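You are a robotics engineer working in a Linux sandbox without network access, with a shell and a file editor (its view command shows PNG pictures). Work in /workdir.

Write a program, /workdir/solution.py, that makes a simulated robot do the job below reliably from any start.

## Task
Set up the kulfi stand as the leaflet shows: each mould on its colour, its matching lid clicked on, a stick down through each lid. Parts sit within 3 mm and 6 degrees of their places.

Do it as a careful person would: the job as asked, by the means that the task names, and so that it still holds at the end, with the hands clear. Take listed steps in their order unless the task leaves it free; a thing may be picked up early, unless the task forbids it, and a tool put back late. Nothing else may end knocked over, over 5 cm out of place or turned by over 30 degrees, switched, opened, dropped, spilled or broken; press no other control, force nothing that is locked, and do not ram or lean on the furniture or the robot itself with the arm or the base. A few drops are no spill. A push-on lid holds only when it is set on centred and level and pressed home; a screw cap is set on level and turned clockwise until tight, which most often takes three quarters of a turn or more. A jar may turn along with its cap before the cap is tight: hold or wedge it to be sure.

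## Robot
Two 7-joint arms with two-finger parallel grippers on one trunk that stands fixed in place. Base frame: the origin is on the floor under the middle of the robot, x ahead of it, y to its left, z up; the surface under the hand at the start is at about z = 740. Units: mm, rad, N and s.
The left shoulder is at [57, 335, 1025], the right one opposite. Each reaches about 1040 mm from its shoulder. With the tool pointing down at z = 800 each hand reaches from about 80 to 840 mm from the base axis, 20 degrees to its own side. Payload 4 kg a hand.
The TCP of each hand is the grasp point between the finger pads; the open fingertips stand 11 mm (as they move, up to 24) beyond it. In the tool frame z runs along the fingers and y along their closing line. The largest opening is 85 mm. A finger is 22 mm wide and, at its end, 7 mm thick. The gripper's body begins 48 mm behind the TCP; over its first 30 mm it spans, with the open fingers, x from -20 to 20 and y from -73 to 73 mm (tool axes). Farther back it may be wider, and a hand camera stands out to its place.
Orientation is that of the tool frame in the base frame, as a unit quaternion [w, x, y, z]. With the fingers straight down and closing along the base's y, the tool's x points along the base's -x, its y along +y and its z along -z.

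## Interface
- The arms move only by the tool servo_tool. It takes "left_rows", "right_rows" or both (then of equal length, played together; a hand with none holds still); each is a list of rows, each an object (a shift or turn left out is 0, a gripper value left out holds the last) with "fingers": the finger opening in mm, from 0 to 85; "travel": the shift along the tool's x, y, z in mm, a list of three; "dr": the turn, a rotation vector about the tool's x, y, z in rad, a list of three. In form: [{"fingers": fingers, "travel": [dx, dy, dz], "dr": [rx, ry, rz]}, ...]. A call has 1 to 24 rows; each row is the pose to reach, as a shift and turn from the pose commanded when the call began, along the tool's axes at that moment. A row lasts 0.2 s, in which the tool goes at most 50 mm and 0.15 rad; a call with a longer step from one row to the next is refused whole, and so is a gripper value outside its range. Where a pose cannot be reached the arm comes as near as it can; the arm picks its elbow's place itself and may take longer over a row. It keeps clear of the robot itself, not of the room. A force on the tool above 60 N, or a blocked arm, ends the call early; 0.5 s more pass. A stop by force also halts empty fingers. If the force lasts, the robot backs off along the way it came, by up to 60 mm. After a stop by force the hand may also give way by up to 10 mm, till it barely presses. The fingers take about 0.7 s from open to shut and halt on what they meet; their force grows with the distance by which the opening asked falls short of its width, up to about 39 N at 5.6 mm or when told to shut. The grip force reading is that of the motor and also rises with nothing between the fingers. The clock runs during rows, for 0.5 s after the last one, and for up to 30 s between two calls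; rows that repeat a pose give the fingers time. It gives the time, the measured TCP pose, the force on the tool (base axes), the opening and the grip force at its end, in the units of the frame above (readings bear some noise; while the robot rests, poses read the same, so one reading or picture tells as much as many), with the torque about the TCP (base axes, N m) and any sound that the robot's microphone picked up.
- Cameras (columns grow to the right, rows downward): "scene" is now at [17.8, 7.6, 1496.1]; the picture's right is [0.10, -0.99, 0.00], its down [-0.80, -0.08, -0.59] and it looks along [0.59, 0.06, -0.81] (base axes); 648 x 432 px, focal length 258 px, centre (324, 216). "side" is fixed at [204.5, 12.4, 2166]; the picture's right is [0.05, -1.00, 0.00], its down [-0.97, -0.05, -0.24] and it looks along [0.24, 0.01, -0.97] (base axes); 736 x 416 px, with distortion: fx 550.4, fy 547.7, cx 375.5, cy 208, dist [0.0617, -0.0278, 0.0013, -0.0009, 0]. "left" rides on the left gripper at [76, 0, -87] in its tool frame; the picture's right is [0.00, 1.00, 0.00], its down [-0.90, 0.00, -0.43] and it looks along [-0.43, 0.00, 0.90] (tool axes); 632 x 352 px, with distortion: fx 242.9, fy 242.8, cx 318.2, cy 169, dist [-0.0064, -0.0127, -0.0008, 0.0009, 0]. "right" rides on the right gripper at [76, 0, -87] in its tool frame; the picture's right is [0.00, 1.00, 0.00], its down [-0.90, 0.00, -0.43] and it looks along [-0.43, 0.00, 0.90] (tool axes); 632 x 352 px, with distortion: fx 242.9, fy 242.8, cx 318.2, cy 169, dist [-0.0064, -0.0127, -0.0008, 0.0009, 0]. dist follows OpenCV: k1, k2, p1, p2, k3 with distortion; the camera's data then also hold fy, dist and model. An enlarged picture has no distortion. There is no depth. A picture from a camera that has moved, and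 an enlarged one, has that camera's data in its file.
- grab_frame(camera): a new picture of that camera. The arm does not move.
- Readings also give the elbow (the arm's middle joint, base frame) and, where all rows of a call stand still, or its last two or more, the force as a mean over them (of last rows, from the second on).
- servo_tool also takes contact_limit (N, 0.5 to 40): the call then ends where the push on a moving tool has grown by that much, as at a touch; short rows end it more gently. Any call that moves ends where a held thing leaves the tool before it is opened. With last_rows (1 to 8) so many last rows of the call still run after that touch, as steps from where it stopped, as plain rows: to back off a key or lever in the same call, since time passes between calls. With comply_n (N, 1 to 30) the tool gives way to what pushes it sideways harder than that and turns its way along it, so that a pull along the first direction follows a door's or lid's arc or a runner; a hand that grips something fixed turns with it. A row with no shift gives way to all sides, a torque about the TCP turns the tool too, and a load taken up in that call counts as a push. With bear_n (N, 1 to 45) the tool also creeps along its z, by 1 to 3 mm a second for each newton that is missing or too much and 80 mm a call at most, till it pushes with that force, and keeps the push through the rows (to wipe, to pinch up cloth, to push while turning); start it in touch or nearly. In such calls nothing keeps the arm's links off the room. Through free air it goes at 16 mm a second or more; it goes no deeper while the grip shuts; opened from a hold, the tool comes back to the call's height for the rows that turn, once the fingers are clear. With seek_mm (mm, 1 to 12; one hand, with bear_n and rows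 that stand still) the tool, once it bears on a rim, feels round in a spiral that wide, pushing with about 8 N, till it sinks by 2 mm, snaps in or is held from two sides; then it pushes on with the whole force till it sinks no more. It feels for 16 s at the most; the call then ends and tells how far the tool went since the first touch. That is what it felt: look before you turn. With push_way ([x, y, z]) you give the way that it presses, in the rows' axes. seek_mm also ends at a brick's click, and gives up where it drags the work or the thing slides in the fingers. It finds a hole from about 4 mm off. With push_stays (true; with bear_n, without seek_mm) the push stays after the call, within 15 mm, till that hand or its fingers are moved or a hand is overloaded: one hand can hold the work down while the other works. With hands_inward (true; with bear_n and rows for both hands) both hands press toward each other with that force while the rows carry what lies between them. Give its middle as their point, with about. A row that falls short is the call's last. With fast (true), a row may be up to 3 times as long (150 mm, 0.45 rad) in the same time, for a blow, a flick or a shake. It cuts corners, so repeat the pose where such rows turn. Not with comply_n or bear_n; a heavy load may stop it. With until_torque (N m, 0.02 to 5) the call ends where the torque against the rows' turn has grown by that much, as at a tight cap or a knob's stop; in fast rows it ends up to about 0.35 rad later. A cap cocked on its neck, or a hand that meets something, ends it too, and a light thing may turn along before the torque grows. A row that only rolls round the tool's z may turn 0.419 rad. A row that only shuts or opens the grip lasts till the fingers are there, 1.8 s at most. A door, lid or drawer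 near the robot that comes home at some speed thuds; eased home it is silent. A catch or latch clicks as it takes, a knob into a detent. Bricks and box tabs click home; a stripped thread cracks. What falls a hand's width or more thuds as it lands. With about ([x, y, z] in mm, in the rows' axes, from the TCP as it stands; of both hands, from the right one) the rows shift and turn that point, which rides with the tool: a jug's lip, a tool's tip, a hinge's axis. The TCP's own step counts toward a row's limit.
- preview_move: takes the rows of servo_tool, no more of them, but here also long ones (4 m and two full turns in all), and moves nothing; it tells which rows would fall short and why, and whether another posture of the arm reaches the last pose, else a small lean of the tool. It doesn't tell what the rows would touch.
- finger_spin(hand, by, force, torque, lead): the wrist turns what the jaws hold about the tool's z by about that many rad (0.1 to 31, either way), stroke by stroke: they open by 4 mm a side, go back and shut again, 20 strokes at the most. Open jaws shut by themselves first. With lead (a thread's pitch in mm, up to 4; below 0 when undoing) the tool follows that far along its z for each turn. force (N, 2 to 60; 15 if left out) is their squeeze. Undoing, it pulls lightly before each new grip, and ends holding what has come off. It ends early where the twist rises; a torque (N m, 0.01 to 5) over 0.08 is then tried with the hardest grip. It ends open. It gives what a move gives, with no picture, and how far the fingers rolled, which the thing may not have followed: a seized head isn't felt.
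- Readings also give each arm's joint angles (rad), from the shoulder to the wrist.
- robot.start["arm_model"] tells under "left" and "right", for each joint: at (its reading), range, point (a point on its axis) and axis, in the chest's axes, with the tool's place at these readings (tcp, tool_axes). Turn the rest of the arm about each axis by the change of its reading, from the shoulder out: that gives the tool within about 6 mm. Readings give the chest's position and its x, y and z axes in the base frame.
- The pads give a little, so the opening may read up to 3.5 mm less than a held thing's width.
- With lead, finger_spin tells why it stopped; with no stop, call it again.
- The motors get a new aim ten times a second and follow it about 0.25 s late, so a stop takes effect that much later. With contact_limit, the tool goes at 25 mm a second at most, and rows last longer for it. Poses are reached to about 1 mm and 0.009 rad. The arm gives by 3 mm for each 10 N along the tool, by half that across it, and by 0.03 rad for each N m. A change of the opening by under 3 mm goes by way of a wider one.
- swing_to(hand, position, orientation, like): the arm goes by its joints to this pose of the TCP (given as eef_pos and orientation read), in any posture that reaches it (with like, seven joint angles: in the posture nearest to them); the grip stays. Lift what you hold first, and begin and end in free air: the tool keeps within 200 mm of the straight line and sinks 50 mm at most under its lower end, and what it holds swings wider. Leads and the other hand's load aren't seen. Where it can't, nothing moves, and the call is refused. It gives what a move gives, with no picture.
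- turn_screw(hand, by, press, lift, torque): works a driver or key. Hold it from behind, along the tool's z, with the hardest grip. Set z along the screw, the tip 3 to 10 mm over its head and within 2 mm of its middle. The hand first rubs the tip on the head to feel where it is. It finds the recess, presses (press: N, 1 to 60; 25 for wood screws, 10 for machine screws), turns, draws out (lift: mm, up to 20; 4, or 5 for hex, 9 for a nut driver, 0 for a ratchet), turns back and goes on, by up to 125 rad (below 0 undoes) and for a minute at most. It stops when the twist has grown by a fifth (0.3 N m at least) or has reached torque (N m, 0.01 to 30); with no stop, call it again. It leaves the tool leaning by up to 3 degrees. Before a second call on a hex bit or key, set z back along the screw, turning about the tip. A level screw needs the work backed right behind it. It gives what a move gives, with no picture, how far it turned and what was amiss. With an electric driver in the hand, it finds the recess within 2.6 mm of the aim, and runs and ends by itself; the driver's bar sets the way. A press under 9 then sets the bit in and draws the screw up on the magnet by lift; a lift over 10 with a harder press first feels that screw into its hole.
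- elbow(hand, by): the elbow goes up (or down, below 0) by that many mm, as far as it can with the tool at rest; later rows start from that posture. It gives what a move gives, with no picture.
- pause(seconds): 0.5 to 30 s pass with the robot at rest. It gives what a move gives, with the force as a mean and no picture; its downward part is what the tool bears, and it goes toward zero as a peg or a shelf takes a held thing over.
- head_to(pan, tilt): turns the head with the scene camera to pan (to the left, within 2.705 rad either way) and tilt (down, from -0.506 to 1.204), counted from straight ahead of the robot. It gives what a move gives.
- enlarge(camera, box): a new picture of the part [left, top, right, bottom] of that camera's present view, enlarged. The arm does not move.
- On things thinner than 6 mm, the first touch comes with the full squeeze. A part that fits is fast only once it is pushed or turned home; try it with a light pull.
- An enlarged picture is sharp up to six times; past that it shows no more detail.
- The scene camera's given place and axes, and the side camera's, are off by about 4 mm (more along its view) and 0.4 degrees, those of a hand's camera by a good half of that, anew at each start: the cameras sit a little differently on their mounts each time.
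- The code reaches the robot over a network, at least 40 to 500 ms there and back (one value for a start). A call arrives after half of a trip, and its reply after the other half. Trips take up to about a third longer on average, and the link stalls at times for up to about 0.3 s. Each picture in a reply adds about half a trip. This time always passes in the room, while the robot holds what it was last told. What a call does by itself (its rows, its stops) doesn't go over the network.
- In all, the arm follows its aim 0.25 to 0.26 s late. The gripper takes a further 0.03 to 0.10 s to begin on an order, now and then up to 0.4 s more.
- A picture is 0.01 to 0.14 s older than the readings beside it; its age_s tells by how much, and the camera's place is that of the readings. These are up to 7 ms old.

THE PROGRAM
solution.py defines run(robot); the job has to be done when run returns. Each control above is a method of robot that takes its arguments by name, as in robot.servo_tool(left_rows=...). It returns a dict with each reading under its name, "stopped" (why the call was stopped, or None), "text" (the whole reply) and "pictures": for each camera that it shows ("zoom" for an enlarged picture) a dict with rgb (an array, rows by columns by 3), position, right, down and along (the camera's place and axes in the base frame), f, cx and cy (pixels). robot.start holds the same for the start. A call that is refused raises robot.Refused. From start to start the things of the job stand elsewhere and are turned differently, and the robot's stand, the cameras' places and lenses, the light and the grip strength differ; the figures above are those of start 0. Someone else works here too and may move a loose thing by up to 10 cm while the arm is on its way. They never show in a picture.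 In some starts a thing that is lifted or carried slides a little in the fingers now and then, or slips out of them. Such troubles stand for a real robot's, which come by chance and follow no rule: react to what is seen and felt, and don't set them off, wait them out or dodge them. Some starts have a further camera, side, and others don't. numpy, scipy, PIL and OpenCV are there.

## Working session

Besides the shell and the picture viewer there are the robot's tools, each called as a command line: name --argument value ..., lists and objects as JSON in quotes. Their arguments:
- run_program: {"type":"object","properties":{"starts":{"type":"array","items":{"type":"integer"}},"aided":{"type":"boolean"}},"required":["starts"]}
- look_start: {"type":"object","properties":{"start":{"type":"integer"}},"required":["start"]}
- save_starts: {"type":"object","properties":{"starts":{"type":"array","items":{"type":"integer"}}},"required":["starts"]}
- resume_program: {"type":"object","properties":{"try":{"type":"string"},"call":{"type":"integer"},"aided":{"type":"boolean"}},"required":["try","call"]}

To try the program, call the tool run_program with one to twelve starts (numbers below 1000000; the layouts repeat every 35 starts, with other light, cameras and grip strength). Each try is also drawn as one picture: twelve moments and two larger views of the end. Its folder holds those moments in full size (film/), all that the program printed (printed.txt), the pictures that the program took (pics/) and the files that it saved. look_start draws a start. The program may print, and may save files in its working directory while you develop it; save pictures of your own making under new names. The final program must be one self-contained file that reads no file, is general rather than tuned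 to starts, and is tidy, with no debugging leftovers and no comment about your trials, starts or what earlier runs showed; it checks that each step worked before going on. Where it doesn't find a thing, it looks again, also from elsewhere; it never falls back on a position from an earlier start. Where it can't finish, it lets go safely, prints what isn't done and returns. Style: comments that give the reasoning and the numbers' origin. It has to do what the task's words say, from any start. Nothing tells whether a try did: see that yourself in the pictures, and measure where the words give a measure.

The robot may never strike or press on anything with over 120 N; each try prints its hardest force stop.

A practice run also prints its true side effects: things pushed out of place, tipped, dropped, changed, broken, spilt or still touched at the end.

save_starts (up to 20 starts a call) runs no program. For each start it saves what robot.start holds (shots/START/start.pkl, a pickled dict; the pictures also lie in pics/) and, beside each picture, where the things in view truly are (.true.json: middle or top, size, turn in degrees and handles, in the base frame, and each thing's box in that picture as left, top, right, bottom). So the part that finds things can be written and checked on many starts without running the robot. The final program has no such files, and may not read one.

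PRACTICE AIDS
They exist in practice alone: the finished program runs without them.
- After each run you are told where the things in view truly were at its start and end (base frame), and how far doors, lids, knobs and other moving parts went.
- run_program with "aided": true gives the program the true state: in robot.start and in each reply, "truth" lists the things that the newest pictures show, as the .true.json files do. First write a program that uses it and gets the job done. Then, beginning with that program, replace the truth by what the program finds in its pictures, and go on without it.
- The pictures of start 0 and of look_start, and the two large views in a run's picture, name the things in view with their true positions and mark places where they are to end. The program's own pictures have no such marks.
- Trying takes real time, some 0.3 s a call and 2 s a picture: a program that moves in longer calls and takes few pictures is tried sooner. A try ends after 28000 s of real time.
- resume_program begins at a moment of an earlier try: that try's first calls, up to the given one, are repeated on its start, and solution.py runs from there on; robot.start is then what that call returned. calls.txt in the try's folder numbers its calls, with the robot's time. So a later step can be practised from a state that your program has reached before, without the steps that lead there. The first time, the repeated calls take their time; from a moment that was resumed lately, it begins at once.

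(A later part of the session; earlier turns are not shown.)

```bash
cd /workdir/dev; cat p2_vision.py
```

```text
# ---------------------------------------------------------------------------
# Pictures
# ---------------------------------------------------------------------------

def ramp(x, low, high):
    return np.clip((x - low) / (high - low), 0, 1)


def chroma(rgb):
    """log(R/G) and log(G/B): the same in light and shade; a colour cast only shifts them."""
    log = np.log(np.asarray(rgb, np.float32) + 4)
    return log[..., 0] - log[..., 1], log[..., 1] - log[..., 2]


# How much a pixel looks like each material, from its chroma less that of the table.
# Typical values: orange (0.6, 0.9), pink (0.9, -0.6), green (-0.8, 0.8), blue (-0.8, -0.7),
# wood (0.14, 0.23), bamboo (0.03, 0.3), white (-0.1, -0.09); gloss pales them toward (0, 0).
MATERIALS = {
    "orange": lambda a, b: ramp(a - 0.1 * b, 0.18, 0.3) * ramp(b, -0.02, 0.08),
    "pink": lambda a, b: ramp(a - b, 0.2, 0.45) * ramp(-b, 0.0, 0.1) * ramp(a, 0.0, 0.12),
    "green": lambda a, b: ramp(b - a, 0.25, 0.5) * ramp(-a, 0.06, 0.18) * ramp(b, 0.0, 0.1),
    "blue": lambda a, b: ramp(-a - b, 0.2, 0.38) * ramp(-b, 0.14, 0.26) * ramp(-a, -0.06, 0.04),
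    "wood": lambda a, b: ramp(a + b, 0.14, 0.26) * ramp(a, 0.03, 0.08) * ramp(-a, -0.34, -0.26) * ramp(b, 0.05, 0.12),
    "bamboo": lambda a, b: ramp(b - 1.7 * a, 0.02, 0.09) * ramp(b, 0.06, 0.14) * ramp(a, -0.16, -0.08),
    "white": lambda a, b: ramp(-a - b, 0.06, 0.14) * ramp(a, -0.27, -0.2) * ramp(b, -0.28, -0.2) * ramp(-b, -0.02, 0.04),
}
MATERIALS["paper"] = lambda a, b: MATERIALS["white"](a, b) * ramp(a, -0.2, -0.14)   # unlike the greenish wall


class Camera:
    """What has been learnt about a camera: its mounting error and its colour cast."""

    def __init__(self):
        self.error = np.zeros(6)   # shift (mm) and turn (rad) in the camera's own axes
        self.table = None          # chroma of the table top


class View:
    """A picture with its camera's place. Pixel k spans k to k + 1."""

    def __init__(self, picture, camera):
        self.camera = camera
        self.rgb = np.asarray(picture["rgb"], np.float32)
        self.size = np.array(self.rgb.shape[1::-1], float)
        u, _, v = np.linalg.svd(np.array([picture["right"], picture["down"], picture["along"]], float).T)
        self.given = Pose(picture["position"], u @ v)
        self.f = np.array([picture["f"], picture.get("fy", picture["f"])], float)
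        self.centre = np.array([picture["cx"], picture["cy"]], float)
        self.dist = picture.get("dist")
        self.hidden = np.zeros(self.rgb.shape[:2], np.uint8)   # pixels that tell nothing
        self.screens = []
        self._maps = {}

    def place(self, error=None):
        error = self.camera.error if error is None else error
        return self.given * Pose(error[:3], turn(error[3:]))

    @property
    def eye(self):
        return self.place().p

    def project(self, points, error=None):
        place = self.place(error)
        v = (np.asarray(points, float) - place.p) @ place.R
        xy = v[..., :2] / np.maximum(v[..., 2:], 5.0)
        if self.dist is not None:
            k1, k2, p1, p2, k3 = self.dist
            x, y = np.clip(xy[..., 0], -2, 2), np.clip(xy[..., 1], -2, 2)
            r2 = np.minimum(x * x + y * y, 2.5)
            radial = r2 * (k1 + r2 * (k2 + r2 * k3))
            xy = xy + np.stack([x * radial + 2 * p1 * x * y + p2 * (r2 + 2 * x * x),
                                y * radial + 2 * p2 * x * y + p1 * (r2 + 2 * y * y)], -1)
        return xy * self.f + self.centre

    def scale(self, points):
        """Pixels a millimetre at these points."""
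        place = self.place()
        return self.f[0] / np.maximum((np.asarray(points) - place.p) @ place.axis, 5.0)

    def learn_table(self):
        """Notes the camera's colour cast: most of the work area is bare table."""
        x, y = np.meshgrid(np.arange(350, 900, 10), np.arange(-550, 550, 10))
        points = np.stack([x.ravel(), y.ravel(), np.full(x.size, TABLE)], 1)
        j, i = self.project(points[self.sees(points)]).astype(int).T
        self.camera.table = np.median(chroma(cv2.blur(self.rgb, (3, 3))[i, j]), axis=1)

    def shade(self, material):
        if material not in self._maps:
            smooth = cv2.GaussianBlur(self.rgb, (0, 0), 0.8)
            a, b = chroma(smooth)
            a, b = a - self.camera.table[0], b - self.camera.table[1]
            like = MATERIALS[material.split()[-1]](a, b)
            if material.startswith("deep"):   # tells paint from steel that mirrors it
                like = like * ramp(np.hypot(a, b), 0.3, 0.5)
            # The chroma of near-black pixels (the gripper) is noise.
            floor = {"white": (45, 60), "paper": (35, 50), "wood": (35, 50), "bamboo": (35, 50)}.get(material, (14, 24))
            like = like * ramp(smooth.max(-1), *floor)
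            if material == "paper":   # closes the holes that print leaves, up to 70 mm at a metre
                size = 2 * int(0.035 * self.f[0]) + 1
                like = cv2.morphologyEx(cv2.medianBlur(like.astype(np.float32), 5), cv2.MORPH_CLOSE, np.ones((size, size)))
            self._maps[material] = like
        return self._maps[material]

    def read(self, image, uv, outside):
        """Nearest-pixel values; `outside` stands for what is hidden or out of the picture."""
        ij = np.floor(np.clip(uv, -1, self.size)).astype(int)
        inside = ((ij >= 0) & (ij < self.size)).all(-1)
        ij = np.clip(ij, 0, self.size.astype(int) - 1)
        i, j = ij[..., 1], ij[..., 0]
        return np.where(inside & (self.hidden[i, j] == 0), image[i, j], outside)

    def sees(self, points):
        """Whether points are in the picture, and behind neither the hand nor one of the screens."""
        seen = self.read(np.ones_like(self.hidden), self.project(points), 0) > 0
        eye = self.eye
        for planes in self.screens:
            # The stretch of each ray that lies within all the planes of a convex body.
            start, rate = planes[:, :3] @ eye + planes[:, 3], (points - eye) @ planes[:, :3].T
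            crossing = -start / np.where(abs(rate) < 1e-9, 1e-9, rate)
            enters = np.where(rate < 0, crossing, 0).max(1)
            leaves = np.where(rate < 0, 1, np.minimum(crossing, 1)).min(1)
            seen &= enters >= leaves
        return seen

    def screen(self, bodies, target, grow):
        """Notes which convex bodies, grown by so many mm, may hide points near the target."""
        def bounds(points):
            uv = self.project(points)
            pad = (grow + 12) * self.scale(points).max()
            return uv.min(0) - pad, uv.max(0) + pad

        low, high = bounds(target)
        self.screens = [ConvexHull(body).equations - [0, 0, 0, grow] for body in bodies
                        if (bounds(body)[0] < high).all() and (bounds(body)[1] > low).all()]

    def paint(self, image, points, value, grow=0.0):
        """Fills the outline of a convex body, grown by so many mm."""
        hull = cv2.convexHull(np.clip(self.project(points) - 0.5, -4000, 4000).round().astype(np.int32))
        cv2.fillConvexPoly(image, hull, value)
        if grow:
            width = int(min(200, 2 * grow * self.scale(np.mean(points, 0)))) + 1
            cv2.polylines(image, [hull], True, value, width)


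# ---------------------------------------------------------------------------
# Shapes: what outline a thing makes in a picture
# ---------------------------------------------------------------------------

def circle(radius, z, x=0.0, n=48, phase=0.0):
    t = (np.arange(n) + phase) * TAU / n
    return np.stack([x + radius * np.cos(t), radius * np.sin(t), np.full(n, float(z))], 1)


def lathe(*profile, n=48, at=(0, 0, 0)):
    """A round body from (height, radius) pairs."""
    return np.concatenate([circle(radius, z, n=n) for z, radius in profile]) + at


def box(x, y, z):
    return np.array([[i, j, k] for i in x for j in y for k in z], float)


def rectangle(x, y, z):
    return np.array([[x[0], y[0], z], [x[1], y[0], z], [x[1], y[1], z], [x[0], y[1], z]], float)


def walk(corners, spacing):
    """Evenly spaced points round a closed polygon, with its direction at each."""
    sides = np.roll(corners, -1, 0) - corners
    lengths = np.linalg.norm(sides, axis=1)
    ends = np.cumsum(lengths)
    n = max(12, int(ends[-1] / spacing))
    s = (np.arange(n) + 0.5) * ends[-1] / n
    k = np.searchsorted(ends, s)
    return corners[k] + sides[k] * (1 - (ends[k] - s) / lengths[k])[:, None], unit(sides[k])


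def flatten(points, eye, toward):
    """Central projection from the eye onto a plane across the line of sight."""
    v = (points - eye) @ turn(swing(UP, unit(toward - eye)))
    return (1000 * v[:, :2] / np.maximum(v[:, 2:], 1.0)).astype(np.float32)


def rim(corners, eye, spacing, middle=None):
    """Points on a closed line, and for each the way across the line of sight that leads outward."""
    points, tangents = walk(corners, spacing)
    middle = corners.mean(0) if middle is None else middle
    out = unit(np.cross(tangents, points - eye))
    return points, out * np.sign(((points - middle) * out).sum(1))[:, None]


def silhouette(body, eye, spacing):
    order = cv2.convexHull(flatten(body, eye, body.mean(0)), returnPoints=False)[:, 0]
    return rim(body[order], eye, spacing, body.mean(0))


def covered(points, body, eye):
    """Which points lie, as seen from the eye, within the outline of a convex body."""
    middle = body.mean(0)
    hull = cv2.convexHull(flatten(body, eye, middle))
    return np.array([cv2.pointPolygonTest(hull, (float(u), float(v)), False) > 0
                     for u, v in flatten(points, eye, middle)], bool)


OUTLINE, CREASE, MOUTH = range(3)


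class Edge:
    """Points of a thing (own frame) that show as an edge, with the way out of the material.

    A crease lies within the material and is told by shading alone. So is a mouth,
    which is known to be darker inside than its rim."""

    def __init__(self, material, points, out, keep=slice(None), kind=OUTLINE):
        self.material, self.points, self.out, self.kind = material, points[keep], out[keep], kind


def mouth(material, radius, z, eye, spacing):
    points, out = rim(circle(radius, z), eye, spacing)
    return Edge(material, points, -out, kind=MOUTH)


class Shape:
    """body: its outline; blocks: rough convex parts that take up room; core: points within the
    material; middle: what it turns about in a fit; slack: how far that may lie from the material."""
    spacing, slack = 2.5, 2.0

    def edges(self, eye):
        return [Edge(self.material, *silhouette(self.body, eye, self.spacing))]

    def cores(self):
        return [(self.material, self.core)]


class Mould(Shape):
    """Origin in the middle of its foot, as with lids and sticks."""
    middle = MOULD_H / 2 * UP
    body = lathe((0, MOULD_FOOT_R), (MOULD_CONE_H, MOULD_R), (MOULD_H - 1, MOULD_R), (MOULD_H, MOULD_R - 0.6))
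    blocks = [lathe((0, MOULD_FOOT_R), (MOULD_CONE_H, MOULD_R), (MOULD_H, MOULD_R), n=16)]
    core = lathe((6, 9), (22, 10), (38, 12), (54, 13), (68, 14), (82, 15), n=8)

    def __init__(self, colour):
        self.material = colour

    def edges(self, eye):
        edges = super().edges(eye)
        if eye[2] > MOULD_H:
            edges.append(mouth(self.material, MOULD_MOUTH_R, MOULD_H, eye, 2.5))
        return edges


class Lid(Shape):
    spacing, middle = 2.0, LID_H / 2 * UP
    body = lathe((0, LID_R), (LID_H - 0.8, LID_R), (LID_H, LID_R - 0.8))
    blocks = [lathe((0, LID_R), (LID_H, LID_R), n=16), lathe((LID_H, COLLAR_R + 1), (COLLAR_TOP, COLLAR_R), n=12)]
    collar = lathe((LID_H, COLLAR_R), (COLLAR_TOP, COLLAR_R), n=24)
    core = np.r_[circle(21, LID_H - 2, n=16), circle(13, LID_H - 2, n=10)]

    def __init__(self, colour):
        self.material = colour

    def edges(self, eye):
        points, out = silhouette(self.body, eye, self.spacing)
        edges = [Edge(self.material, points, out, ~covered(points, self.blocks[1], eye))]
        points, out = silhouette(self.collar, eye, self.spacing)
        edges.append(Edge(self.material, points, out, ~covered(points, self.body, eye)))
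        if eye[2] < 0:
            edges.append(mouth(self.material, LID_MOUTH_R, 0, eye, 2.5))
        if eye[2] > COLLAR_TOP:
            edges.append(mouth(self.material, COLLAR_MOUTH_R, COLLAR_TOP, eye, 1.0))
            edges.append(Edge(self.material, *rim(circle(COLLAR_R, COLLAR_TOP), eye, 2.0), kind=CREASE))
            points, out = rim(circle(LID_R - 0.4, LID_H - 0.2), eye, 2.5)
            edges.append(Edge(self.material, points, out, unit(points[:, :2]) @ unit(eye)[:2] > 0.2, CREASE))
        return edges


class Stick(Shape):
    material, middle = "bamboo", STICK_LENGTH / 2 * UP
    body = lathe((0, STICK_R), (STICK_LENGTH, STICK_R), n=24)
    blocks = [lathe((0, STICK_R), (STICK_LENGTH, STICK_R), n=8)]
    core = np.linspace(2, STICK_LENGTH - 2, 24)[:, None] * UP

    def edges(self, eye):
        # Only its ends tell where it is along its length, so they get more points than its sides.
        points, out = silhouette(self.body, eye, 0.5)
        at_end = abs(points[:, 2] - STICK_LENGTH / 2) > STICK_LENGTH / 2 - 0.01
        return [Edge(self.material, points, out, at_end | (np.arange(len(points)) % 5 == 0))]


class Holder(Shape):
    """Origin in the middle of the plate, x along it. Both faces are alike."""
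    material, spacing, middle = "white", 4.0, np.zeros(3)
    body = box((-HOLDER_L, HOLDER_L), (-HOLDER_W, HOLDER_W), (-HOLDER_T, HOLDER_T))
    blocks = [body]
    core = np.r_[box((0, -62, 62, -120, 120), (0, -12, 12), (0,)), box(np.arange(-140, 141, 28), (-24, 24), (0,))]

    def edges(self, eye):
        # Its narrow sides face the table and take on its colour, so the upper face counts for more.
        near = HOLDER_T * np.sign(eye[2])
        face = rectangle((-HOLDER_L, HOLDER_L), (-HOLDER_W, HOLDER_W), near)
        edges = [Edge("white", *rim(face, eye, self.spacing))]
        for x, radius in [(x, HOLE_R) for x in SEATS] + [(x, PIN_HOLE_R) for x in (-POST_X, POST_X)]:
            points, out = rim(circle(radius, near, x), eye, 2.5)
            edges.append(Edge("white", points, -out))
        return edges


class Stand(Shape):
    """Origin in the middle of the plate's top, x from orange to blue. It is known by its stripes."""
    material, middle, slack = "stripes", np.zeros(3), 90.0
    body = box((-STAND_L, STAND_L), (-STAND_W, STAND_W), (-STAND_T, 0))
    blocks = [body] + [lathe((0, radius), (top, radius), n=8, at=(x, 0, 0))
                       for x in (-POST_X, POST_X) for radius, top in ((POST_R, POST_H), (PIN_R, PIN_TOP))]

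    def edges(self, eye):
        edges = []
        for colour, x in zip(COLOURS, SEATS):
            points, out = rim(rectangle((x - STRIPE_W, x + STRIPE_W), (-STRIPE_L, STRIPE_L), 0), eye, 3.0)
            # The ring on each stripe reaches its sides and spoils the edge there.
            ring = lathe((0, RING_R + 2), (RING_H, RING_R + 2), n=16, at=(x, 0, 0))
            edges.append(Edge("deep " + colour, points, out, ~covered(points, ring, eye)))
        return edges

    def cores(self):
        return [("deep " + colour, box((x, x - 13, x + 13), (0, -39, 39, -25, 25), (0,)))
                for colour, x in zip(COLOURS, SEATS)]


class Board(Shape):
    """Origin in the middle of its top, y along it, with a row of sockets or rings at x."""
    material, spacing, middle = "wood", 8.0, np.zeros(3)
    body = box((-BOARD_W, BOARD_W), (-BOARD_L, BOARD_L), (-BOARD_T, 0))
    core = box((0, -80, 80, -20, 20, -50, 50), (0, -145, 145, -100, 100, -50, 50), (0,))

    def __init__(self, x, radius, height):
        self.blocks = [self.body] + [lathe((0, radius), (height, radius), n=12, at=(x, y, 0)) for y in BOARD_ROW]


class Leaflet(Shape):
    """Origin in the middle of its foot, x toward its back."""
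    material, spacing, middle, slack = "paper", 12.0, np.zeros(3), 15.0
    body = np.r_[box((0, 3), (-LEAFLET_W, LEAFLET_W), (0,)),
                 box((LEAFLET_BACK, LEAFLET_BACK + 3), (-LEAFLET_W, LEAFLET_W), (LEAFLET_H,))]
    blocks = [box((LEAFLET_BACK * t, 200), (-LEAFLET_W, LEAFLET_W), (0, LEAFLET_H * (t + 0.125)))
              for t in np.arange(8) / 8]
    core = np.array([[LEAFLET_BACK * t, y, LEAFLET_H * t] for t in np.linspace(0.04, 0.96, 7)
                     for y in np.linspace(-200, 200, 11)])


# ---------------------------------------------------------------------------
# Finding shapes in pictures
# ---------------------------------------------------------------------------

def lattice(x, y, z, grid):
    """Points `grid` mm apart within three ranges."""
    return np.stack(np.meshgrid(*(np.arange(low, high + 0.1, grid) for low, high in (x, y, z))), -1).reshape(-1, 3)


def hunt(shape, sights, rests, places, grid):
    """Tries each way of resting at each of the places, which lie `grid` mm apart.

    sights: (view, how much each pixel looks like each material). A place scores by the material
    within the outline, less that just outside it. Gives (score, pose) of the best in each region."""
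    def shade(material, points, unknown):
        return np.mean([view.read(shades[material], view.project(points), unknown) for view, shades in sights], 0)

    def promising(middles):
        """Only places with some of the material near the thing's middle are worth a score."""
        votes = np.zeros(len(middles))
        for view, shades in sights:
            reach = int(2 * shape.slack * np.median(view.scale(middles))) + 1
            near = np.min([cv2.dilate(image, np.ones((reach, reach), np.uint8)) for image in shades.values()], 0)
            votes += view.read(near, view.project(middles), 0) > 0.5
        found = np.flatnonzero(votes >= min(2, len(sights)))
        return found[::len(found) // 3000 + 1]

    groups, worth = [], {}
    for rest in rests:
        height = round(float(rest(shape.middle)[2]))
        if height not in worth:
            worth[height] = places[promising(places + height * UP)]
        spots = worth[height] - rest(shape.middle) * [1, 1, 0]
        score = np.mean([shade(material, spots[:, None] + rest(core), 0.3).mean(1)
                         for material, core in shape.cores()], 0)
        regions = (spots[:, 0] // 160) * 100 + spots[:, 1] // 160
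        for region in np.unique(regions[score > 0.45]):
            best = np.flatnonzero(regions == region)
            best = best[np.argsort(-score[best])[:60]]
            groups.append((score[best], spots[best], rest))
    found = []
    for score, spots, rest in sorted(groups, key=lambda group: -group[0][0])[:40 * len(sights) ** 2]:
        for view, shades in sights:
            outline = [e for e in shape.edges(rest.shifted(spots[0]).inverse()(view.eye))
                       if e.kind == OUTLINE and len(e.points)]
            total = sum(len(e.points) for e in outline)
            for e in outline:
                around = rest((e.points + (2 + 0.5 * grid) * e.out)[::max(1, total // 60)])
                spill = view.read(shades[e.material], view.project(spots[:, None] + around), 0.2)
                score = score - spill.mean(1) * len(e.points) / total / len(sights)
        found.append((float(score.max()), rest.shifted(spots[score.argmax()])))
    return found


def match_edges(shape, pose, view, reach, creases):
    """Looks across each edge, up to `reach` mm either way, for the step in the picture.

    Gives the visible points, their normals in the picture, where the step is, and which had one."""
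    edges = [e for e in shape.edges(pose.inverse()(view.eye)) if len(e.points) and (creases or e.kind == OUTLINE)]
    matches = []
    for material, kind in sorted({(e.material, e.kind) for e in edges}):
        group = [e for e in edges if (e.material, e.kind) == (material, kind)]
        points, out = np.concatenate([e.points for e in group]), np.concatenate([e.out for e in group])
        seen = view.sees(pose(points))
        if not seen.any():
            continue
        points, out = points[seen], out[seen]
        uv = view.project(pose(points))
        ahead = view.project(pose(points + 0.2 * np.cross(out, unit(points - pose.inverse()(view.eye))))) - uv
        normal = unit(ahead[:, ::-1] * [1, -1])
        normal *= np.sign(((view.project(pose(points + 0.2 * out)) - uv) * normal).sum(1))[:, None]
        limit = np.clip(reach * view.scale(pose(points)), 1.5, 90)
        steps = np.arange(-np.ceil(limit.max()) - 4, np.ceil(limit.max()) + 4.1, 0.5)
        lines = uv[:, None] + steps[:, None] * normal[:, None]
        at = [lines[..., 1] - 0.5, lines[..., 0] - 0.5]
        colour = np.stack([map_coordinates(view.rgb[..., c], at, order=1, mode="nearest") for c in range(3)], -1)
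        contrast = (2 * np.linalg.norm(gaussian_filter1d(colour, 1.8, axis=1, order=1), axis=-1)
                    / (gaussian_filter1d(colour.mean(-1), 4, axis=1) + 25))
        like = map_coordinates(view.shade(material), at, order=1, mode="nearest")
        inner, outer = np.roll(like, 5, 1), np.roll(like, -5, 1)   # 2.5 pixels to either side
        weight = inner * (1 - 0.75 * outer) if kind == OUTLINE else np.maximum(inner, outer)
        if kind == MOUTH:
            weight = weight * (gaussian_filter1d(colour.mean(-1), 1.8, axis=1, order=1) < 0)
        peak = (contrast >= np.roll(contrast, 1, 1)) & (contrast >= np.roll(contrast, -1, 1))
        score = (np.sqrt(contrast) * weight * peak * (abs(steps) <= limit[:, None])
                 * view.read(np.ones_like(view.hidden), lines, 0) * (1 - 0.3 * (steps / limit[:, None]) ** 2))
        row, k = np.arange(len(points)), np.clip(score.argmax(1), 1, len(steps) - 2)
        a, b, c = (contrast[row, k + d] for d in (-1, 0, 1))
        offset = steps[k] + 0.25 * np.clip((a - c) / np.minimum(a - 2 * b + c, -1e-9), -1, 1)
        good = (score[row, k] > 0.035) & (b > 0.012)
        matches.append((points, normal, uv + offset[:, None] * normal, good, np.full(len(points), kind)))
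    return [np.concatenate(column) for column in zip(*matches)] if matches else None


class Fit:
    """pose, and how far the pictures bear it out: the share of its visible edges that was
    found (support), the share of its core in the right material (fill), the points seen."""

    def __init__(self, pose, support=0.0, fill=0.0, seen=0):
        self.pose, self.support, self.fill, self.seen = pose, support, fill, seen

    def good(self):
        """Right fits score 0.7 to 1 on both counts; in dim light one of the two may sag."""
        return min(self.support, self.fill) >= 0.5 and self.support + self.fill >= 1.2 and self.seen >= 20


FREE = (30, 30, 30, 0.5, 0.5, 0.5)
FLAT = (30, 30, 0.02, 1e-4, 1e-4, 0.5)   # lying level at a known height


def fit(shape, guess, views, reaches, slack=FREE, frame=None, calibrate=None):
    """Moves the shape until its edges lie on those of the pictures, with ever shorter reaches.

    slack: how far it may be off the guess (mm, rad), along and about the axes of `frame`;
    without one, the base's axes through the shape's middle.
    calibrate: (camera, slack) if that camera's mounting error is to be fitted too."""
    middle, axes = (frame.p, frame.R) if frame else (guess(shape.middle), np.eye(3))
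    sigma = np.r_[slack, calibrate[1] if calibrate else []]
    error0 = calibrate[0].error.copy() if calibrate else None
    x = np.zeros(len(sigma))

    def pose_at(x):
        spin = turn(axes @ x[3:6])
        return Pose(middle + axes @ x[:3] + spin @ (guess.p - middle), spin @ guess.R)

    def misfit(x, matches):
        pose = pose_at(x)
        errors = [error0 + x[6:] if calibrate and view.camera is calibrate[0] else None for view, _ in matches]
        return np.concatenate([((view.project(pose(m[0]), error) - m[2]) * m[1]).sum(1)
                               for (view, m), error in zip(matches, errors)])

    for reach in reaches:
        pose = pose_at(x)
        matches = [(view, match_edges(shape, pose, view, reach, reach <= 1.6)) for view in views]
        matches = [(view, m) for view, m in matches if m]
        if not matches:
            return Fit(guess)
        good = np.concatenate([m[3] for _, m in matches])
        scale = np.concatenate([view.scale(pose(m[0])) for view, m in matches])
        noise = np.maximum(0.25 * reach * scale, 0.5)   # pixels
        # Neighbouring points err together, so all of them count like some forty.
        share = min(1.0, 40 * len(matches) / max(1, good.sum()))
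        for _ in range(5):
            r = misfit(x, matches)
            nudge = np.tile([1e-2] * 3 + [1e-4] * 3, len(x) // 6)
            J = np.stack([(misfit(x + d, matches) - r) / d.sum() for d in np.diag(nudge)], 1)
            w = share * good / noise ** 2 / (1 + (r / noise) ** 2) ** 1.5
            x = x - np.linalg.solve(J.T @ (J * w[:, None]) + np.diag(sigma ** -2.0), J.T @ (w * r) + x / sigma ** 2)
        if calibrate:
            calibrate[0].error = error0 + x[6:]
    pose = pose_at(x)
    close = good & (abs(misfit(x, matches)) < np.maximum(0.4 * scale, 1.1))
    filled = np.concatenate([view.read(view.shade(material), view.project(pose(core)), 0)[view.sees(pose(core))]
                             for view in views for material, core in shape.cores()])
    return Fit(pose, close.mean(), filled.mean() if len(filled) else 0.0, len(close))
```

```bash
cd /workdir/dev; cat p3_arm.py
```

```text
# ---------------------------------------------------------------------------
# Arms
# ---------------------------------------------------------------------------

UPPER_ARM, FOREARM, HAND = 421.0, 314.0, 309.5   # link lengths, from arm_model
REACH = 718.0        # shoulder to wrist; the last 17 mm would need a straight elbow
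ROLL_GAP = 0.45      # rad kept from the stop of the last joint
ROW_MM, ROW_RAD = 42.0, 0.135   # a little under the limits of one row
AIM_MM, AIM_RAD = 1.0, 0.00873  # the arm's aim comes in such steps, along and about the base's axes
TOUCH_N = 3.5        # well above the 0.5 N of noise in the force


def whole(error, step):
    """A correction in whole steps of the aim: smaller ones would only flip its rounding to and fro."""
    return step * np.trunc(error / step + 0.4 * np.sign(error))


class Arm:
    """One arm. Rows count from the pose last commanded, which `aim` keeps track of."""

    def __init__(self, rig, name):
        self.rig, self.name = rig, name
        self.side = 1 if name == "left" else -1
        self.shoulder = np.array([57.0, 335.0 * self.side, 1025.0])
        self.aim = self.pose

    def reading(self, key):
        return self.rig.last[f"{self.name}_{key}"]

    @property
    def pose(self):
        w, x, y, z = self.reading("orientation")
        return Pose(self.reading("eef_pos"), Rotation.from_quat([x, y, z, w]).as_matrix())

    @property
    def width(self):
        return float(self.reading("width"))

    @property
    def force(self):
        return np.array(self.reading("wrist_force"), float)

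    def posture(self, p, R):
        """(stretch, wrist bend, wrist swivel, roll) with the elbow up, for one pose or many.

        The roll runs from 0 to 2 pi between the last joint's two stops."""
        z = R[..., 2]
        to_wrist = p - HAND * z - self.shoulder
        stretch = np.linalg.norm(to_wrist, axis=-1)
        d = np.clip(stretch, 150, UPPER_ARM + FOREARM - 0.1)[..., None]
        line = unit(to_wrist)
        hinge = unit(np.cross(UP, line))
        ahead = (UPPER_ARM ** 2 - FOREARM ** 2 + d ** 2) / (2 * d)
        elbow = ahead * line + np.sqrt(np.maximum(UPPER_ARM ** 2 - ahead ** 2, 0)) * np.cross(line, hinge)
        forearm = unit(d * line - elbow)
        bend = np.arccos(np.clip((forearm * z).sum(-1), -1, 1))
        pivot = unit(np.cross(forearm, z))
        swivel = np.arccos(np.clip((pivot * hinge).sum(-1), -1, 1))
        y = R[..., 1]
        roll = np.arctan2(-(np.cross(pivot, y) * z).sum(-1), (pivot * y).sum(-1)) % TAU
        return stretch, bend, swivel, roll

    def reaches(self, p, R, spare):
        """Whether poses lie inside the joint ranges and off the straight wrist; with `spare`, well so."""
        stretch, bend, swivel, roll = self.posture(p, R)
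        mm, rad = (3, 0.0) if spare else (-6, -0.08)
        return ((stretch < REACH - mm) & (stretch > 290 + mm) & (bend > 0.35 + rad) & (bend < 1.9 - rad)
                & (swivel < 1.7 - rad) & (abs(roll - np.pi) < np.pi - ROLL_GAP - rad))

    def within_reach(self, pose):
        """The pose, leaned outward just as far as the arm's length calls for."""
        about = unit(np.cross(pose.p - self.shoulder, UP))
        for lean in np.arange(0, 1.0, 0.02):
            leaned = Pose(pose.p, turn(about * lean) @ pose.R)
            if self.posture(leaned.p, leaned.R)[0] < REACH:
                break
        return leaned

    def play(self, poses, fingers=None, **options):
        """Runs through the poses, one a row. Gives the reason of a stop, or None."""
        for part in np.array_split(np.arange(len(poses)), -(-len(poses) // 24)):
            rows = []
            for k in part:
                step = self.aim.inverse() * poses[k]
                rows.append({"travel": step.p.tolist(), "dr": rotvec_of(step.R).tolist()})
                if fingers is not None:
                    rows[-1]["fingers"] = float(fingers)
            stop = self.rig.call("servo_tool", **{f"{self.name}_rows": rows}, **options)["stopped"]
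            if stop:
                # The aim has stayed on the path, about where the tool is.
                way = unit(poses[part[-1]].p - self.aim.p)
                self.aim = self.aim.shifted(way * np.dot(self.pose.p - self.aim.p, way))
                if not self.is_at(self.aim):
                    self.aim = self.pose
                return stop
            self.aim = poses[part[-1]]
        return None

    def is_at(self, goal):
        """Within what the rounding of the aim and of the joints explains."""
        return (np.linalg.norm(self.pose.p - goal.p) < 2 * AIM_MM
                and np.linalg.norm(rotvec_of(self.pose.R.T @ goal.R)) < 1.6 * AIM_RAD)

    def path(self, start, goal, step=ROW_MM):
        """Poses along a straight line, turning the way round that the last joint allows."""
        (lean0, heading0), (lean1, heading1) = lean_and_heading(start.R), lean_and_heading(goal.R)
        by = wrap(heading1 - heading0)
        if abs(by) > 0.2:
            roll_by = self.posture(goal.p, goal.R)[3] - self.posture(start.p, start.R)[3]
            by += TAU * np.round((roll_by - by) / TAU)
        angle = abs(by) + np.linalg.norm(lean1 - lean0)
        n = max(1, int(np.ceil(max(np.linalg.norm(goal.p - start.p) / step, angle / ROW_RAD))))
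        return [Pose(start.p + (goal.p - start.p) * t,
                     turn(lean0 + (lean1 - lean0) * t) @ pointing_down(heading0 + by * t))
                for t in np.arange(1, n + 1) / n]

    def go(self, goal, step=ROW_MM, fingers=None):
        """A move through free air. The last pose is repeated so that the arm comes to rest."""
        for _ in range(3):
            stop = self.play(self.path(self.aim, goal, step) + [goal], fingers)
            if stop:
                raise Trouble(f"the {self.name} arm was stopped: {stop}")
            if self.is_at(goal):
                return
            self.aim = self.pose
        if np.linalg.norm(self.pose.p - goal.p) > 5 or angle_between(self.pose.axis, goal.axis) > 0.04:
            raise Trouble(f"the {self.name} arm does not get to {goal.p.round()}")

    def settle(self, goal, point):
        """Brings a point (tool frame) as near to its place in the goal as the rounded aim allows."""
        for _ in range(3):
            here = self.pose
            spin = whole(rotvec_of(goal.R @ here.R.T), AIM_RAD)
            shift = whole((goal(point) - here(point) - np.cross(spin, here.R @ point)) * [1, 1, 0], AIM_MM)
            if not spin.any() and not shift.any():
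                return
            if self.play([Pose(self.aim.p + shift, turn(spin) @ self.aim.R)] * 2):
                raise Trouble(f"the {self.name} arm was stopped while lining up")

    def sink(self, z, limit=TOUCH_N, step=4.0):
        """Straight down until the tool is at height z or feels a touch. Tells whether it touched."""
        drop = self.pose.p[2] - z
        if drop < 0.5:
            return False
        n = int(np.ceil(drop / step))
        stop = self.play([self.aim.raised(-drop * (k + 1) / n) for k in range(n)], contact_limit=limit)
        if stop and "as much as was asked" not in stop:
            raise Trouble(f"the {self.name} arm was stopped: {stop}")
        return bool(stop)

    def grip(self, opening):
        """Sets the fingers and waits for them (0.7 s, and up to 0.5 s before they begin)."""
        self.rig.call("servo_tool", **{f"{self.name}_rows": [{"fingers": float(opening)}] * 4})

    @property
    def rest(self):
        """Out to the side: clear of the other arm and of the scene camera's view of the work."""
        return Pose([330, 560 * self.side, 1060], pointing_down(2.2 * self.side))

    def take_rest_posture(self):
        """Brings the joints into the elbow-up posture that posture() reckons with."""
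        x, y, z, w = Rotation.from_matrix(self.rest.R).as_quat()
        self.rig.call("swing_to", hand=self.name, position=self.rest.p.tolist(), orientation=[w, x, y, z],
                      like=[-0.69, 0.1, 0.0, 1.7, 0.0, 1.35, 1.63])
        self.aim = self.rest if self.is_at(self.rest) else self.pose


def tip_depth(width):
    """How far the fingertips stand beyond the TCP: they swing on links 57 mm long."""
    return np.sqrt(57.1 ** 2 - (width / 2 - 5) ** 2) - 32.1


def finger_blocks(width):
    tip, y = tip_depth(width), width / 2
    return [np.concatenate([box((-11, 11), (side * y, side * (y + thick)), (tip - back,))
                            for back, thick in ((0, 7.5), (14, 9), (37, 17))]) for side in (1, -1)]


def link_blocks(width):
    tip, y = tip_depth(width), width / 2
    return [np.r_[box((-20, 20), (side * y, side * (y + 24)), (tip - 37,)),
                  box((-20, 20), (side * (y + 31),), (tip - 50,)),
                  box((-20, 20), (side * min(5, y), side * max(64, y + 31)), (-78,))] for side in (1, -1)]


PALM = box((-22, 22), (-35, 35), (-62, -80))
WRIST_BLOCKS = [lathe((-78, 42), (-HAND - 50, 55), n=12),
                box((20, 100), (-22, 22), (-72, -125)),     # the hand camera on its bracket
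                box((0, 85), (-50, 50), (-140, -200))]      # the housing above it


def screening_blocks(width):
    """What of the hand its own camera sees. A narrow gap between the fingers is too dark to show colour."""
    fingers = finger_blocks(width)
    return ([np.concatenate(fingers)] if width < 12 else fingers) + link_blocks(width) + [PALM]


class Rig:
    """The robot: its latest readings, its arms and its cameras."""

    def __init__(self, robot):
        self.robot, self.last, self.heard = robot, dict(robot.start), ""
        self.arms = {name: Arm(self, name) for name in ("left", "right")}
        self.cameras = {name: Camera() for name in ("scene", "left", "right")}
        self.frames = {name: View(robot.start["pictures"][name], self.cameras[name]) for name in self.cameras}
        self.mounts = {name: arm.pose.inverse() * self.frames[name].given for name, arm in self.arms.items()}

    def call(self, control, **arguments):
        try:
            reply = getattr(self.robot, control)(**arguments)
        except self.robot.Refused as refusal:
            raise Trouble(f"{control} was refused: {refusal}") from None
        self.last.update(reply)
        self.heard += str(reply.get("heard", ""))
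        return reply

    def frame_at(self, arm, pose):
        """The hand camera's view, for its geometry alone, with the tool at this pose."""
        self.frames[arm.name].given = pose * self.mounts[arm.name]
        return self.frames[arm.name]

    def shoot(self, name, around=None):
        """A new picture: the whole one, or enlarged to what the points `around` take up."""
        arm = self.arms.get(name)
        frame = self.frame_at(arm, arm.pose) if arm else self.frames[name]
        if around is None:
            picture = self.call("grab_frame", camera=name)["pictures"][name]
            self.frames[name] = View(picture, self.cameras[name])
        else:
            uv = frame.project(around)
            half = frame.size / 2 * np.clip((np.ptp(uv, axis=0) / frame.size).max() * 1.1, 1 / 6, 0.99)
            middle = np.clip((uv.min(0) + uv.max(0)) / 2, half, frame.size - half)
            edges = [int(v) for v in np.r_[middle - half, middle + half]]
            picture = self.call("enlarge", camera=name, box=edges)["pictures"]["zoom"]
        view = View(picture, self.cameras[name])
        if arm:
            for block in screening_blocks(arm.width):
                view.paint(view.hidden, arm.pose(block), 1, 1.0)
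        return view
```

```bash
cd /workdir/dev; cat p4_scene.py
```

```text
# ---------------------------------------------------------------------------
# The table and what stands on it
# ---------------------------------------------------------------------------

OFF_MM, OFF_RAD = 3.0, np.radians(6)   # what the task allows
WELL_MM = 2.2                          # that, less the error of measuring


class Relief:
    """Heights of what stands on the table, on a grid of 2 mm."""
    CELL, CORNER, SIZE = 2.0, np.array([0.0, -1000.0]), (650, 1000)

    def __init__(self, blocks):
        height = np.full(self.SIZE, TABLE, np.float32)
        for block in sorted(blocks, key=lambda block: block[:, 2].max()):
            cells = ((block[:, :2] - self.CORNER) / self.CELL).round().astype(np.int32)
            cv2.fillConvexPoly(height, cv2.convexHull(cells[:, ::-1].copy()), float(block[:, 2].max()))
        self._grown = {0: height}

    def read(self, grid, points):
        cells = ((points[..., :2] - self.CORNER) / self.CELL).round().astype(int)
        cells = np.clip(cells, 0, np.subtract(self.SIZE, 1))
        return grid[cells[..., 0], cells[..., 1]]

    def under(self, points, margin=0):
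        """The greatest height within `margin` mm of each point."""
        if margin not in self._grown:
            size = 2 * int(margin / self.CELL) + 1
            shape = cv2.MORPH_ELLIPSE if margin <= 30 else cv2.MORPH_RECT   # a wide disc takes long
            self._grown[margin] = cv2.dilate(self._grown[0], cv2.getStructuringElement(shape, (size, size)))
        return self.read(self._grown[margin], points)

    def lift(self, points, margin):
        """How far the points must rise to be above all that; below 0 if they have room to spare."""
        return float((self.under(points, margin) - points[..., 2]).max())

    def elbow_room(self, points):
        """How far bare table extends round each point."""
        bare = (self._grown[0] <= TABLE).astype(np.uint8)
        return self.CELL * self.read(cv2.distanceTransform(bare, cv2.DIST_L2, 5), points)


class Thing:
    """pose is where it was last seen, or None. A part has a seat on the stand, and is done when in it."""

    def __init__(self, name, shape, seat=None, base=None):
        self.name, self.shape, self.seat = name, shape, seat
        self.base = base       # the part that has to be in place before it
        self.socket = None     # y of the socket that a stick is taken to stand in
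        self.astray = None     # about where it fell or was missed; it may rest anyhow near there
        self.clicked = False   # a lid that is fast on its mould
        self.pose, self.done, self.tries, self.misses = None, False, 0, 0

    def blocks(self):
        return [] if self.pose is None else [self.pose(block) for block in self.shape.blocks]

    @property
    def middle(self):
        return self.pose(self.shape.middle)

    @property
    def body(self):
        return self.pose(self.shape.body)

    def lose(self):
        self.astray, self.pose, self.socket, self.done = self.middle, None, None, False


def lying(heading, slope, height):
    """A round thing on its side, its axis rising by slope, its foot's middle at that height."""
    return along([0, 0, height], turn(heading * UP) @ [np.cos(slope), 0, np.sin(slope)])


def tipped(pose, about, rotvec):
    """The pose, turned about a point of its own."""
    R = turn(rotvec) @ pose.R
    return Pose(pose(about) - R @ about, R)


def directions(n):
    """So many directions spread evenly over the sphere (a Fibonacci spiral), the upward ones first."""
    z, spin = np.linspace(1, -1, n), np.arange(n) * np.pi * (3 - np.sqrt(5))
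    return np.stack([np.sqrt(1 - z * z) * np.cos(spin), np.sqrt(1 - z * z) * np.sin(spin), z], 1)


def distinct(shape, scored, count):
    """The best few of (score, pose) that are not nearly the same."""
    poses = []
    for _, pose in sorted(scored, key=lambda item: -item[0]):
        if len(poses) < count and all(np.linalg.norm(pose(shape.middle) - other(shape.middle)) > 20
                                      or abs(pose(shape.body) - other(shape.body)).max() > 25 for other in poses):
            poses.append(pose)
    return poses


class Scene:
    # Reaches of a fit (mm): they start at the likely error of the guess and end near a pixel's size.
    FROM_AFAR, FROM_NEAR, FINE = (9, 6, 4, 2.5, 2), (8, 5, 3, 1.5, 0.8, 0.6), (4, 3, 1.5, 0.8, 0.6)

    def __init__(self):
        self.stand, self.leaflet = Thing("stand", Stand()), Thing("leaflet", Leaflet())
        self.boards = [Thing("board with sockets", Board(SOCKET_X, SOCKET_R, SOCKET_H)),
                       Thing("board with rings", Board(BOARD_RING_X, BOARD_RING_R, BOARD_RING_H))]
        self.holder = Thing("holder", Holder(), Pose([0, 0, POST_H + HOLDER_T]))
        self.moulds, self.lids, self.sticks = [], [], []
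        for colour, x, socket in zip(COLOURS, SEATS, BOARD_ROW):
            self.moulds.append(Thing(f"{colour} mould", Mould(colour), Pose([x, 0, 0]), self.holder))
            self.lids.append(Thing(f"{colour} lid", Lid(colour), Pose([x, 0, LID_SEAT]), self.moulds[-1]))
            self.sticks.append(Thing(f"stick for the {colour} mould", Stick(), Pose([x, 0, STICK_SEAT]), self.lids[-1]))
            self.sticks[-1].socket = socket
        self.steps = [[self.holder], self.moulds, self.lids, self.sticks]   # as the leaflet numbers them
        self.parts = sum(self.steps, [])
        self.things = [self.stand, self.leaflet] + self.boards + self.parts

    # -- What is where -------------------------------------------------------

    def home(self, part):
        return self.stand.pose * part.seat

    def offset(self, part):
        return part.middle - self.home(part)(part.shape.middle)

    def is_home(self, part, mm=OFF_MM):
        spin = abs(np.sin(part.pose.yaw - self.stand.pose.yaw)) if part is self.holder else 0
        return np.linalg.norm(self.offset(part)) < mm and max(part.pose.tilt, spin) < OFF_RAD

    def relief(self, but=()):
        return Relief([block for thing in self.things if thing not in but for block in thing.blocks()])

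    def ground(self, point, margin=0.0):
        """Height of the table or board under a point, or within the margin of it."""
        on_board = any((abs(board.pose.inverse()(point)[:2]) < [BOARD_W + margin, BOARD_L + margin]).all()
                       for board in self.boards if board.pose)
        return TABLE + BOARD_T * on_board

    def move_stand(self, pose):
        """What is on the stand goes with it."""
        for part in self.parts:
            if part.done or part.clicked:
                part.pose = pose * self.stand.pose.inverse() * part.pose
        self.stand.pose = pose

    def rests(self, part, height, steps):
        """The ways in which a part rests on something flat at this height, with so many headings."""
        headings = np.arange(steps) * TAU / steps
        if part is self.holder:
            return [level([0, 0, height + HOLDER_T], yaw / 2) for yaw in headings]
        if part in self.sticks:
            return [lying(h, 0, height + STICK_R) for h in headings]
        slope, radius = (MOULD_SLOPE, MOULD_FOOT_R) if part in self.moulds else (0, LID_R)
        return [level([0, 0, height])] + [lying(h, slope, height + radius) for h in headings]

    def ways_to_rest(self, thing):
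        """The ways in which a thing usually rests, and the grid (mm) to try them on."""
        half_way = TABLE + BOARD_T / 2   # between the table and the boards
        headings = np.arange(48) * TAU / 48
        if thing is self.stand:
            return [level([0, 0, TABLE + STAND_T], yaw) for yaw in headings], 8
        if thing is self.leaflet:
            return [level([0, 0, TABLE], yaw) for yaw in np.arange(-0.36, 0.37, 0.06)], 10
        if thing in self.boards:
            # Sockets and rings are on the sides that face each other: x points to the robot's right.
            return [level([0, 0, TABLE + BOARD_T], -yaw) for yaw in headings[4:21]], 14
        if thing in self.lids:
            return [level([0, 0, half_way])], 4
        if thing in self.sticks:
            return self.rests(thing, half_way, 120)[:60], 3
        return self.rests(thing, half_way, 24), 5

    def grounded(self, part, pose):
        """One camera tells heights badly, so a part is put down on what lies under it."""
        middle = pose(part.shape.middle)
        if part in self.lids:   # across a board's edge it leans
            return level([*middle[:2], (self.ground(middle) + self.ground(middle, LID_R)) / 2])
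        if part is self.holder:
            return level([*middle[:2], self.ground(middle) + HOLDER_T], pose.yaw)
        if pose.tilt < np.pi / 4:
            return level([*middle[:2], self.ground(middle)])
        slope, radius = (MOULD_SLOPE, MOULD_FOOT_R) if part in self.moulds else (0, STICK_R)
        rest = lying(np.arctan2(pose.axis[1], pose.axis[0]), slope, self.ground(middle) + radius)
        return rest.shifted((middle - rest(part.shape.middle)) * [1, 1, 0])

    def rests_plainly(self, thing):
        """Whether it is in one of the usual ways on the table or a board, as far as is known."""
        if thing not in self.parts or not thing.pose:
            return True
        plain = self.grounded(thing, thing.pose)
        return (abs(plain(thing.shape.middle) - thing.middle)[2] < 6
                and angle_between(plain.axis, thing.pose.axis) < (0.4 if thing in self.lids else 0.06))

    # -- Measuring -----------------------------------------------------------

    def measure(self, thing, guess, views, reaches, slack=FREE, frame=None, calibrate=None):
        """Fits a thing to the pictures, leaving out what other things hide. Flat bases hide nothing."""
        blocks = [block for other in self.things if other is not thing
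                  for block in other.blocks()[other is self.stand or other in self.boards:]]
        for view in views:
            view.screen(blocks, guess(thing.shape.body), 1.0)
        result = fit(thing.shape, guess, views, reaches, slack, frame, calibrate)
        for view in views:
            view.screens = []
        return result

    def find_near(self, thing, guess, views):
        """Fits a thing that rests plainly, about as guessed."""
        if thing not in self.parts:
            return self.measure(thing, guess, views, (15, 12) + self.FROM_AFAR, FLAT)
        rough = self.measure(thing, guess, views, self.FROM_AFAR[:3], (30, 30, 3, 0.03, 0.03, 0.5))
        lean = 0.15 if thing in self.lids else 0.02
        return self.measure(thing, self.grounded(thing, rough.pose), views, self.FROM_AFAR[1:],
                            (30, 30, 0.7, lean, lean, 0.5))

    def measure_closely(self, part, views):
        """Fits a loose part to close-ups."""
        if part in self.sticks and len(views) == 1:   # too thin for its width to tell its distance
            return self.measure(part, part.pose, views, self.FROM_NEAR, (9, 9, 0.5, 0.02, 0.02, 0.2))
        found = self.measure(part, part.pose, views, self.FROM_NEAR, (30, 30, 5, 0.2, 0.2, 0.5))
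        if part in self.lids and (found.support < 0.85 or found.pose.tilt > 0.06):
            # A leaning lid has the outline of one that leans the other way, or is upside down.
            flat = level(found.pose(Lid.middle) - Lid.middle)
            guesses = [flat] + [tipped(flat, Lid.middle, lean) for lean in circle(0.3, 0, n=6)]
            guesses += [tipped(guess, Lid.middle, np.pi * guess.R[:, 0]) for guess in guesses + [found.pose]]
            for k, guess in enumerate(guesses):
                if k < 7 or found.support < 0.8:
                    other = self.measure(part, guess, views, self.FROM_NEAR[1:], (9, 9, 5, 0.15, 0.15, 0.5))
                    found = max(found, other, key=lambda f: f.support)
        return found

    def remeasure(self, part, views):
        """Fits a part that was set in its seat. Tells whether the pictures bear that out."""
        if part in self.sticks:
            # It passes through the lid's collar, which leaves it only its height and a little lean.
            collar = part.base.pose(LID_H * UP)
            guess = level([*collar[:2], self.home(part).p[2]])
            found = self.measure(part, guess, views, self.FROM_NEAR, (0.6, 0.6, 4, 0.02, 0.02, 0.1))
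        else:
            found = self.measure(part, part.pose, views, self.FROM_NEAR[1:], (4, 4, 2, 0.05, 0.05, 0.05))
        if found.good():
            part.pose = found.pose
        return found.good()

    def shows_stranger(self, view, point):
        """Whether a patch of a part's colour lies near the point where no known thing is."""
        near = np.zeros_like(view.hidden)
        view.paint(near, circle(100, TABLE + BOARD_T, n=16) + point * [1, 1, 0], 1)
        view.paint(near, self.stand.pose(Stand.body), 0, 6.0)
        for colour in COLOURS:
            patch = ((view.shade("deep " + colour) > 0.5) & (near > view.hidden)).astype(np.uint8)
            for block in self.showing(colour, [thing for thing in self.things if thing.pose]):
                view.paint(patch, block, 0, 9.0)
            if patch.sum() / view.scale(point) ** 2 > 500:   # a quarter of a lid, in square mm
                return True
        return False

    # -- Finding -------------------------------------------------------------

    def showing(self, material, known):
        """Blocks of those known things that could be taken for this material."""
        for other in known:
            if other is self.stand and material in COLOURS:
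                x = SEATS[COLOURS.index(material)]
                yield other.pose(box((x - STRIPE_W, x + STRIPE_W), (-STRIPE_L, STRIPE_L), (0, RING_H)))
            elif (other is self.leaflet or other.shape.material == material
                  or (other is self.stand and material in ("white", "paper"))):
                yield other.body

    def sight(self, shape, view, known):
        """The view, and how much each pixel that no known thing explains looks like the shape's materials."""
        shades = {material: view.shade(material).copy() for material, _ in shape.cores()}
        for material, shade in shades.items():
            for block in self.showing(material, known):
                view.paint(shade, block, 0.3, 3.0)
        return view, shades

    @staticmethod
    def best_of(thing, fits, known):
        """The pose of the best good fit that is not on top of a known thing of the same kind, or None."""
        shape = thing.shape
        twins = [other.middle for other in known
                 if type(other.shape) is type(shape) and other.shape.material == shape.material]
        fits = [f for f in fits if f.good() and all(np.linalg.norm(twin - f.pose(shape.middle)) > 12 for twin in twins)]
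        # An upright mould has nearly the outline of one that lies pointing away, and is likelier.
        return max(fits, key=lambda f: f.support + f.fill - 0.03 * f.pose.tilt).pose if fits else None

    def locate(self, thing, views, known):
        """Looks for a plainly resting thing where it was, and then all over the table. Gives its pose, or None.

        known: the things that have been found in these pictures already."""
        if thing.socket is not None and self.boards[0].pose:
            # From afar the sticks hide one another; the close look before the grip decides.
            return level(self.boards[0].pose([SOCKET_X, thing.socket, 0]))
        found = thing.pose and self.best_of(thing, [self.find_near(thing, thing.pose, views)], known)
        if found:
            return found
        rests, grid = self.ways_to_rest(thing)
        places = lattice(TABLE_X, TABLE_Y, (0, 0), grid)
        spots = [spot for view in views
                 for spot in hunt(thing.shape, [self.sight(thing.shape, view, known)], rests, places, grid)]
        guesses = distinct(thing.shape, spots, 5)
        if thing in self.moulds:
            guesses += distinct(thing.shape, [spot for spot in spots if spot[1].tilt == 0], 1)
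        return self.best_of(thing, [self.find_near(thing, guess, views) for guess in guesses], known)

    def locate_freely(self, part, views, spot, radius):
        """Looks for a part that may rest anyhow, on anything near the spot, in views from different sides."""
        shape, known = part.shape, [thing for thing in self.things if thing.pose and thing is not part]
        if part is self.holder:
            turns = [turn(yaw * UP) @ turn([roll, pitch, 0]) for yaw in np.arange(0, np.pi, np.pi / 24)
                     for pitch in (0, 0.2, -0.2) for roll in (0, 0.6, -0.6)]
        else:
            axes = directions(1200)[:620] if part in self.sticks else directions(100)
            turns = [turn(swing(UP, axis)) for axis in axes]
        grid = 4 if part in self.sticks else 6
        places = lattice(*((c - radius, c + radius) for c in spot[:2]), (TABLE + 3, TABLE + 160), grid)
        # Its middle is at most half its size above whatever bears it.
        places = places[places[:, 2] < self.relief([part]).under(places, 60) + min(70, abs(shape.body).max())]
        spots = hunt(shape, [self.sight(shape, view, known) for view in views],
                     [Pose(-R @ shape.middle, R) for R in turns], places, grid)
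        fits = [self.measure(part, guess, views, self.FROM_AFAR + (1.5, 1.2)) for guess in distinct(shape, spots, 10)]
        return self.best_of(part, fits, known)

    def survey(self, views, things):
        """Brings these things' poses up to date. Gives those that the pictures don't show."""
        known, missing = [thing for thing in self.things if thing.pose and thing not in things], []
        for thing in things:
            pose = self.locate(thing, views, known)
            if not pose:
                missing.append(thing)
                continue
            known.append(thing)
            if thing is not self.stand or not thing.pose:
                thing.pose = pose
            elif abs(pose(thing.shape.body) - thing.body).max() > 8:
                self.move_stand(pose)   # short of that, the hand cameras know better
            if thing is self.boards[1] and self.boards[0].pose and self.boards[0].pose.p[1] < pose.p[1]:
                self.boards[0].pose, thing.pose = pose, self.boards[0].pose
        return missing
```

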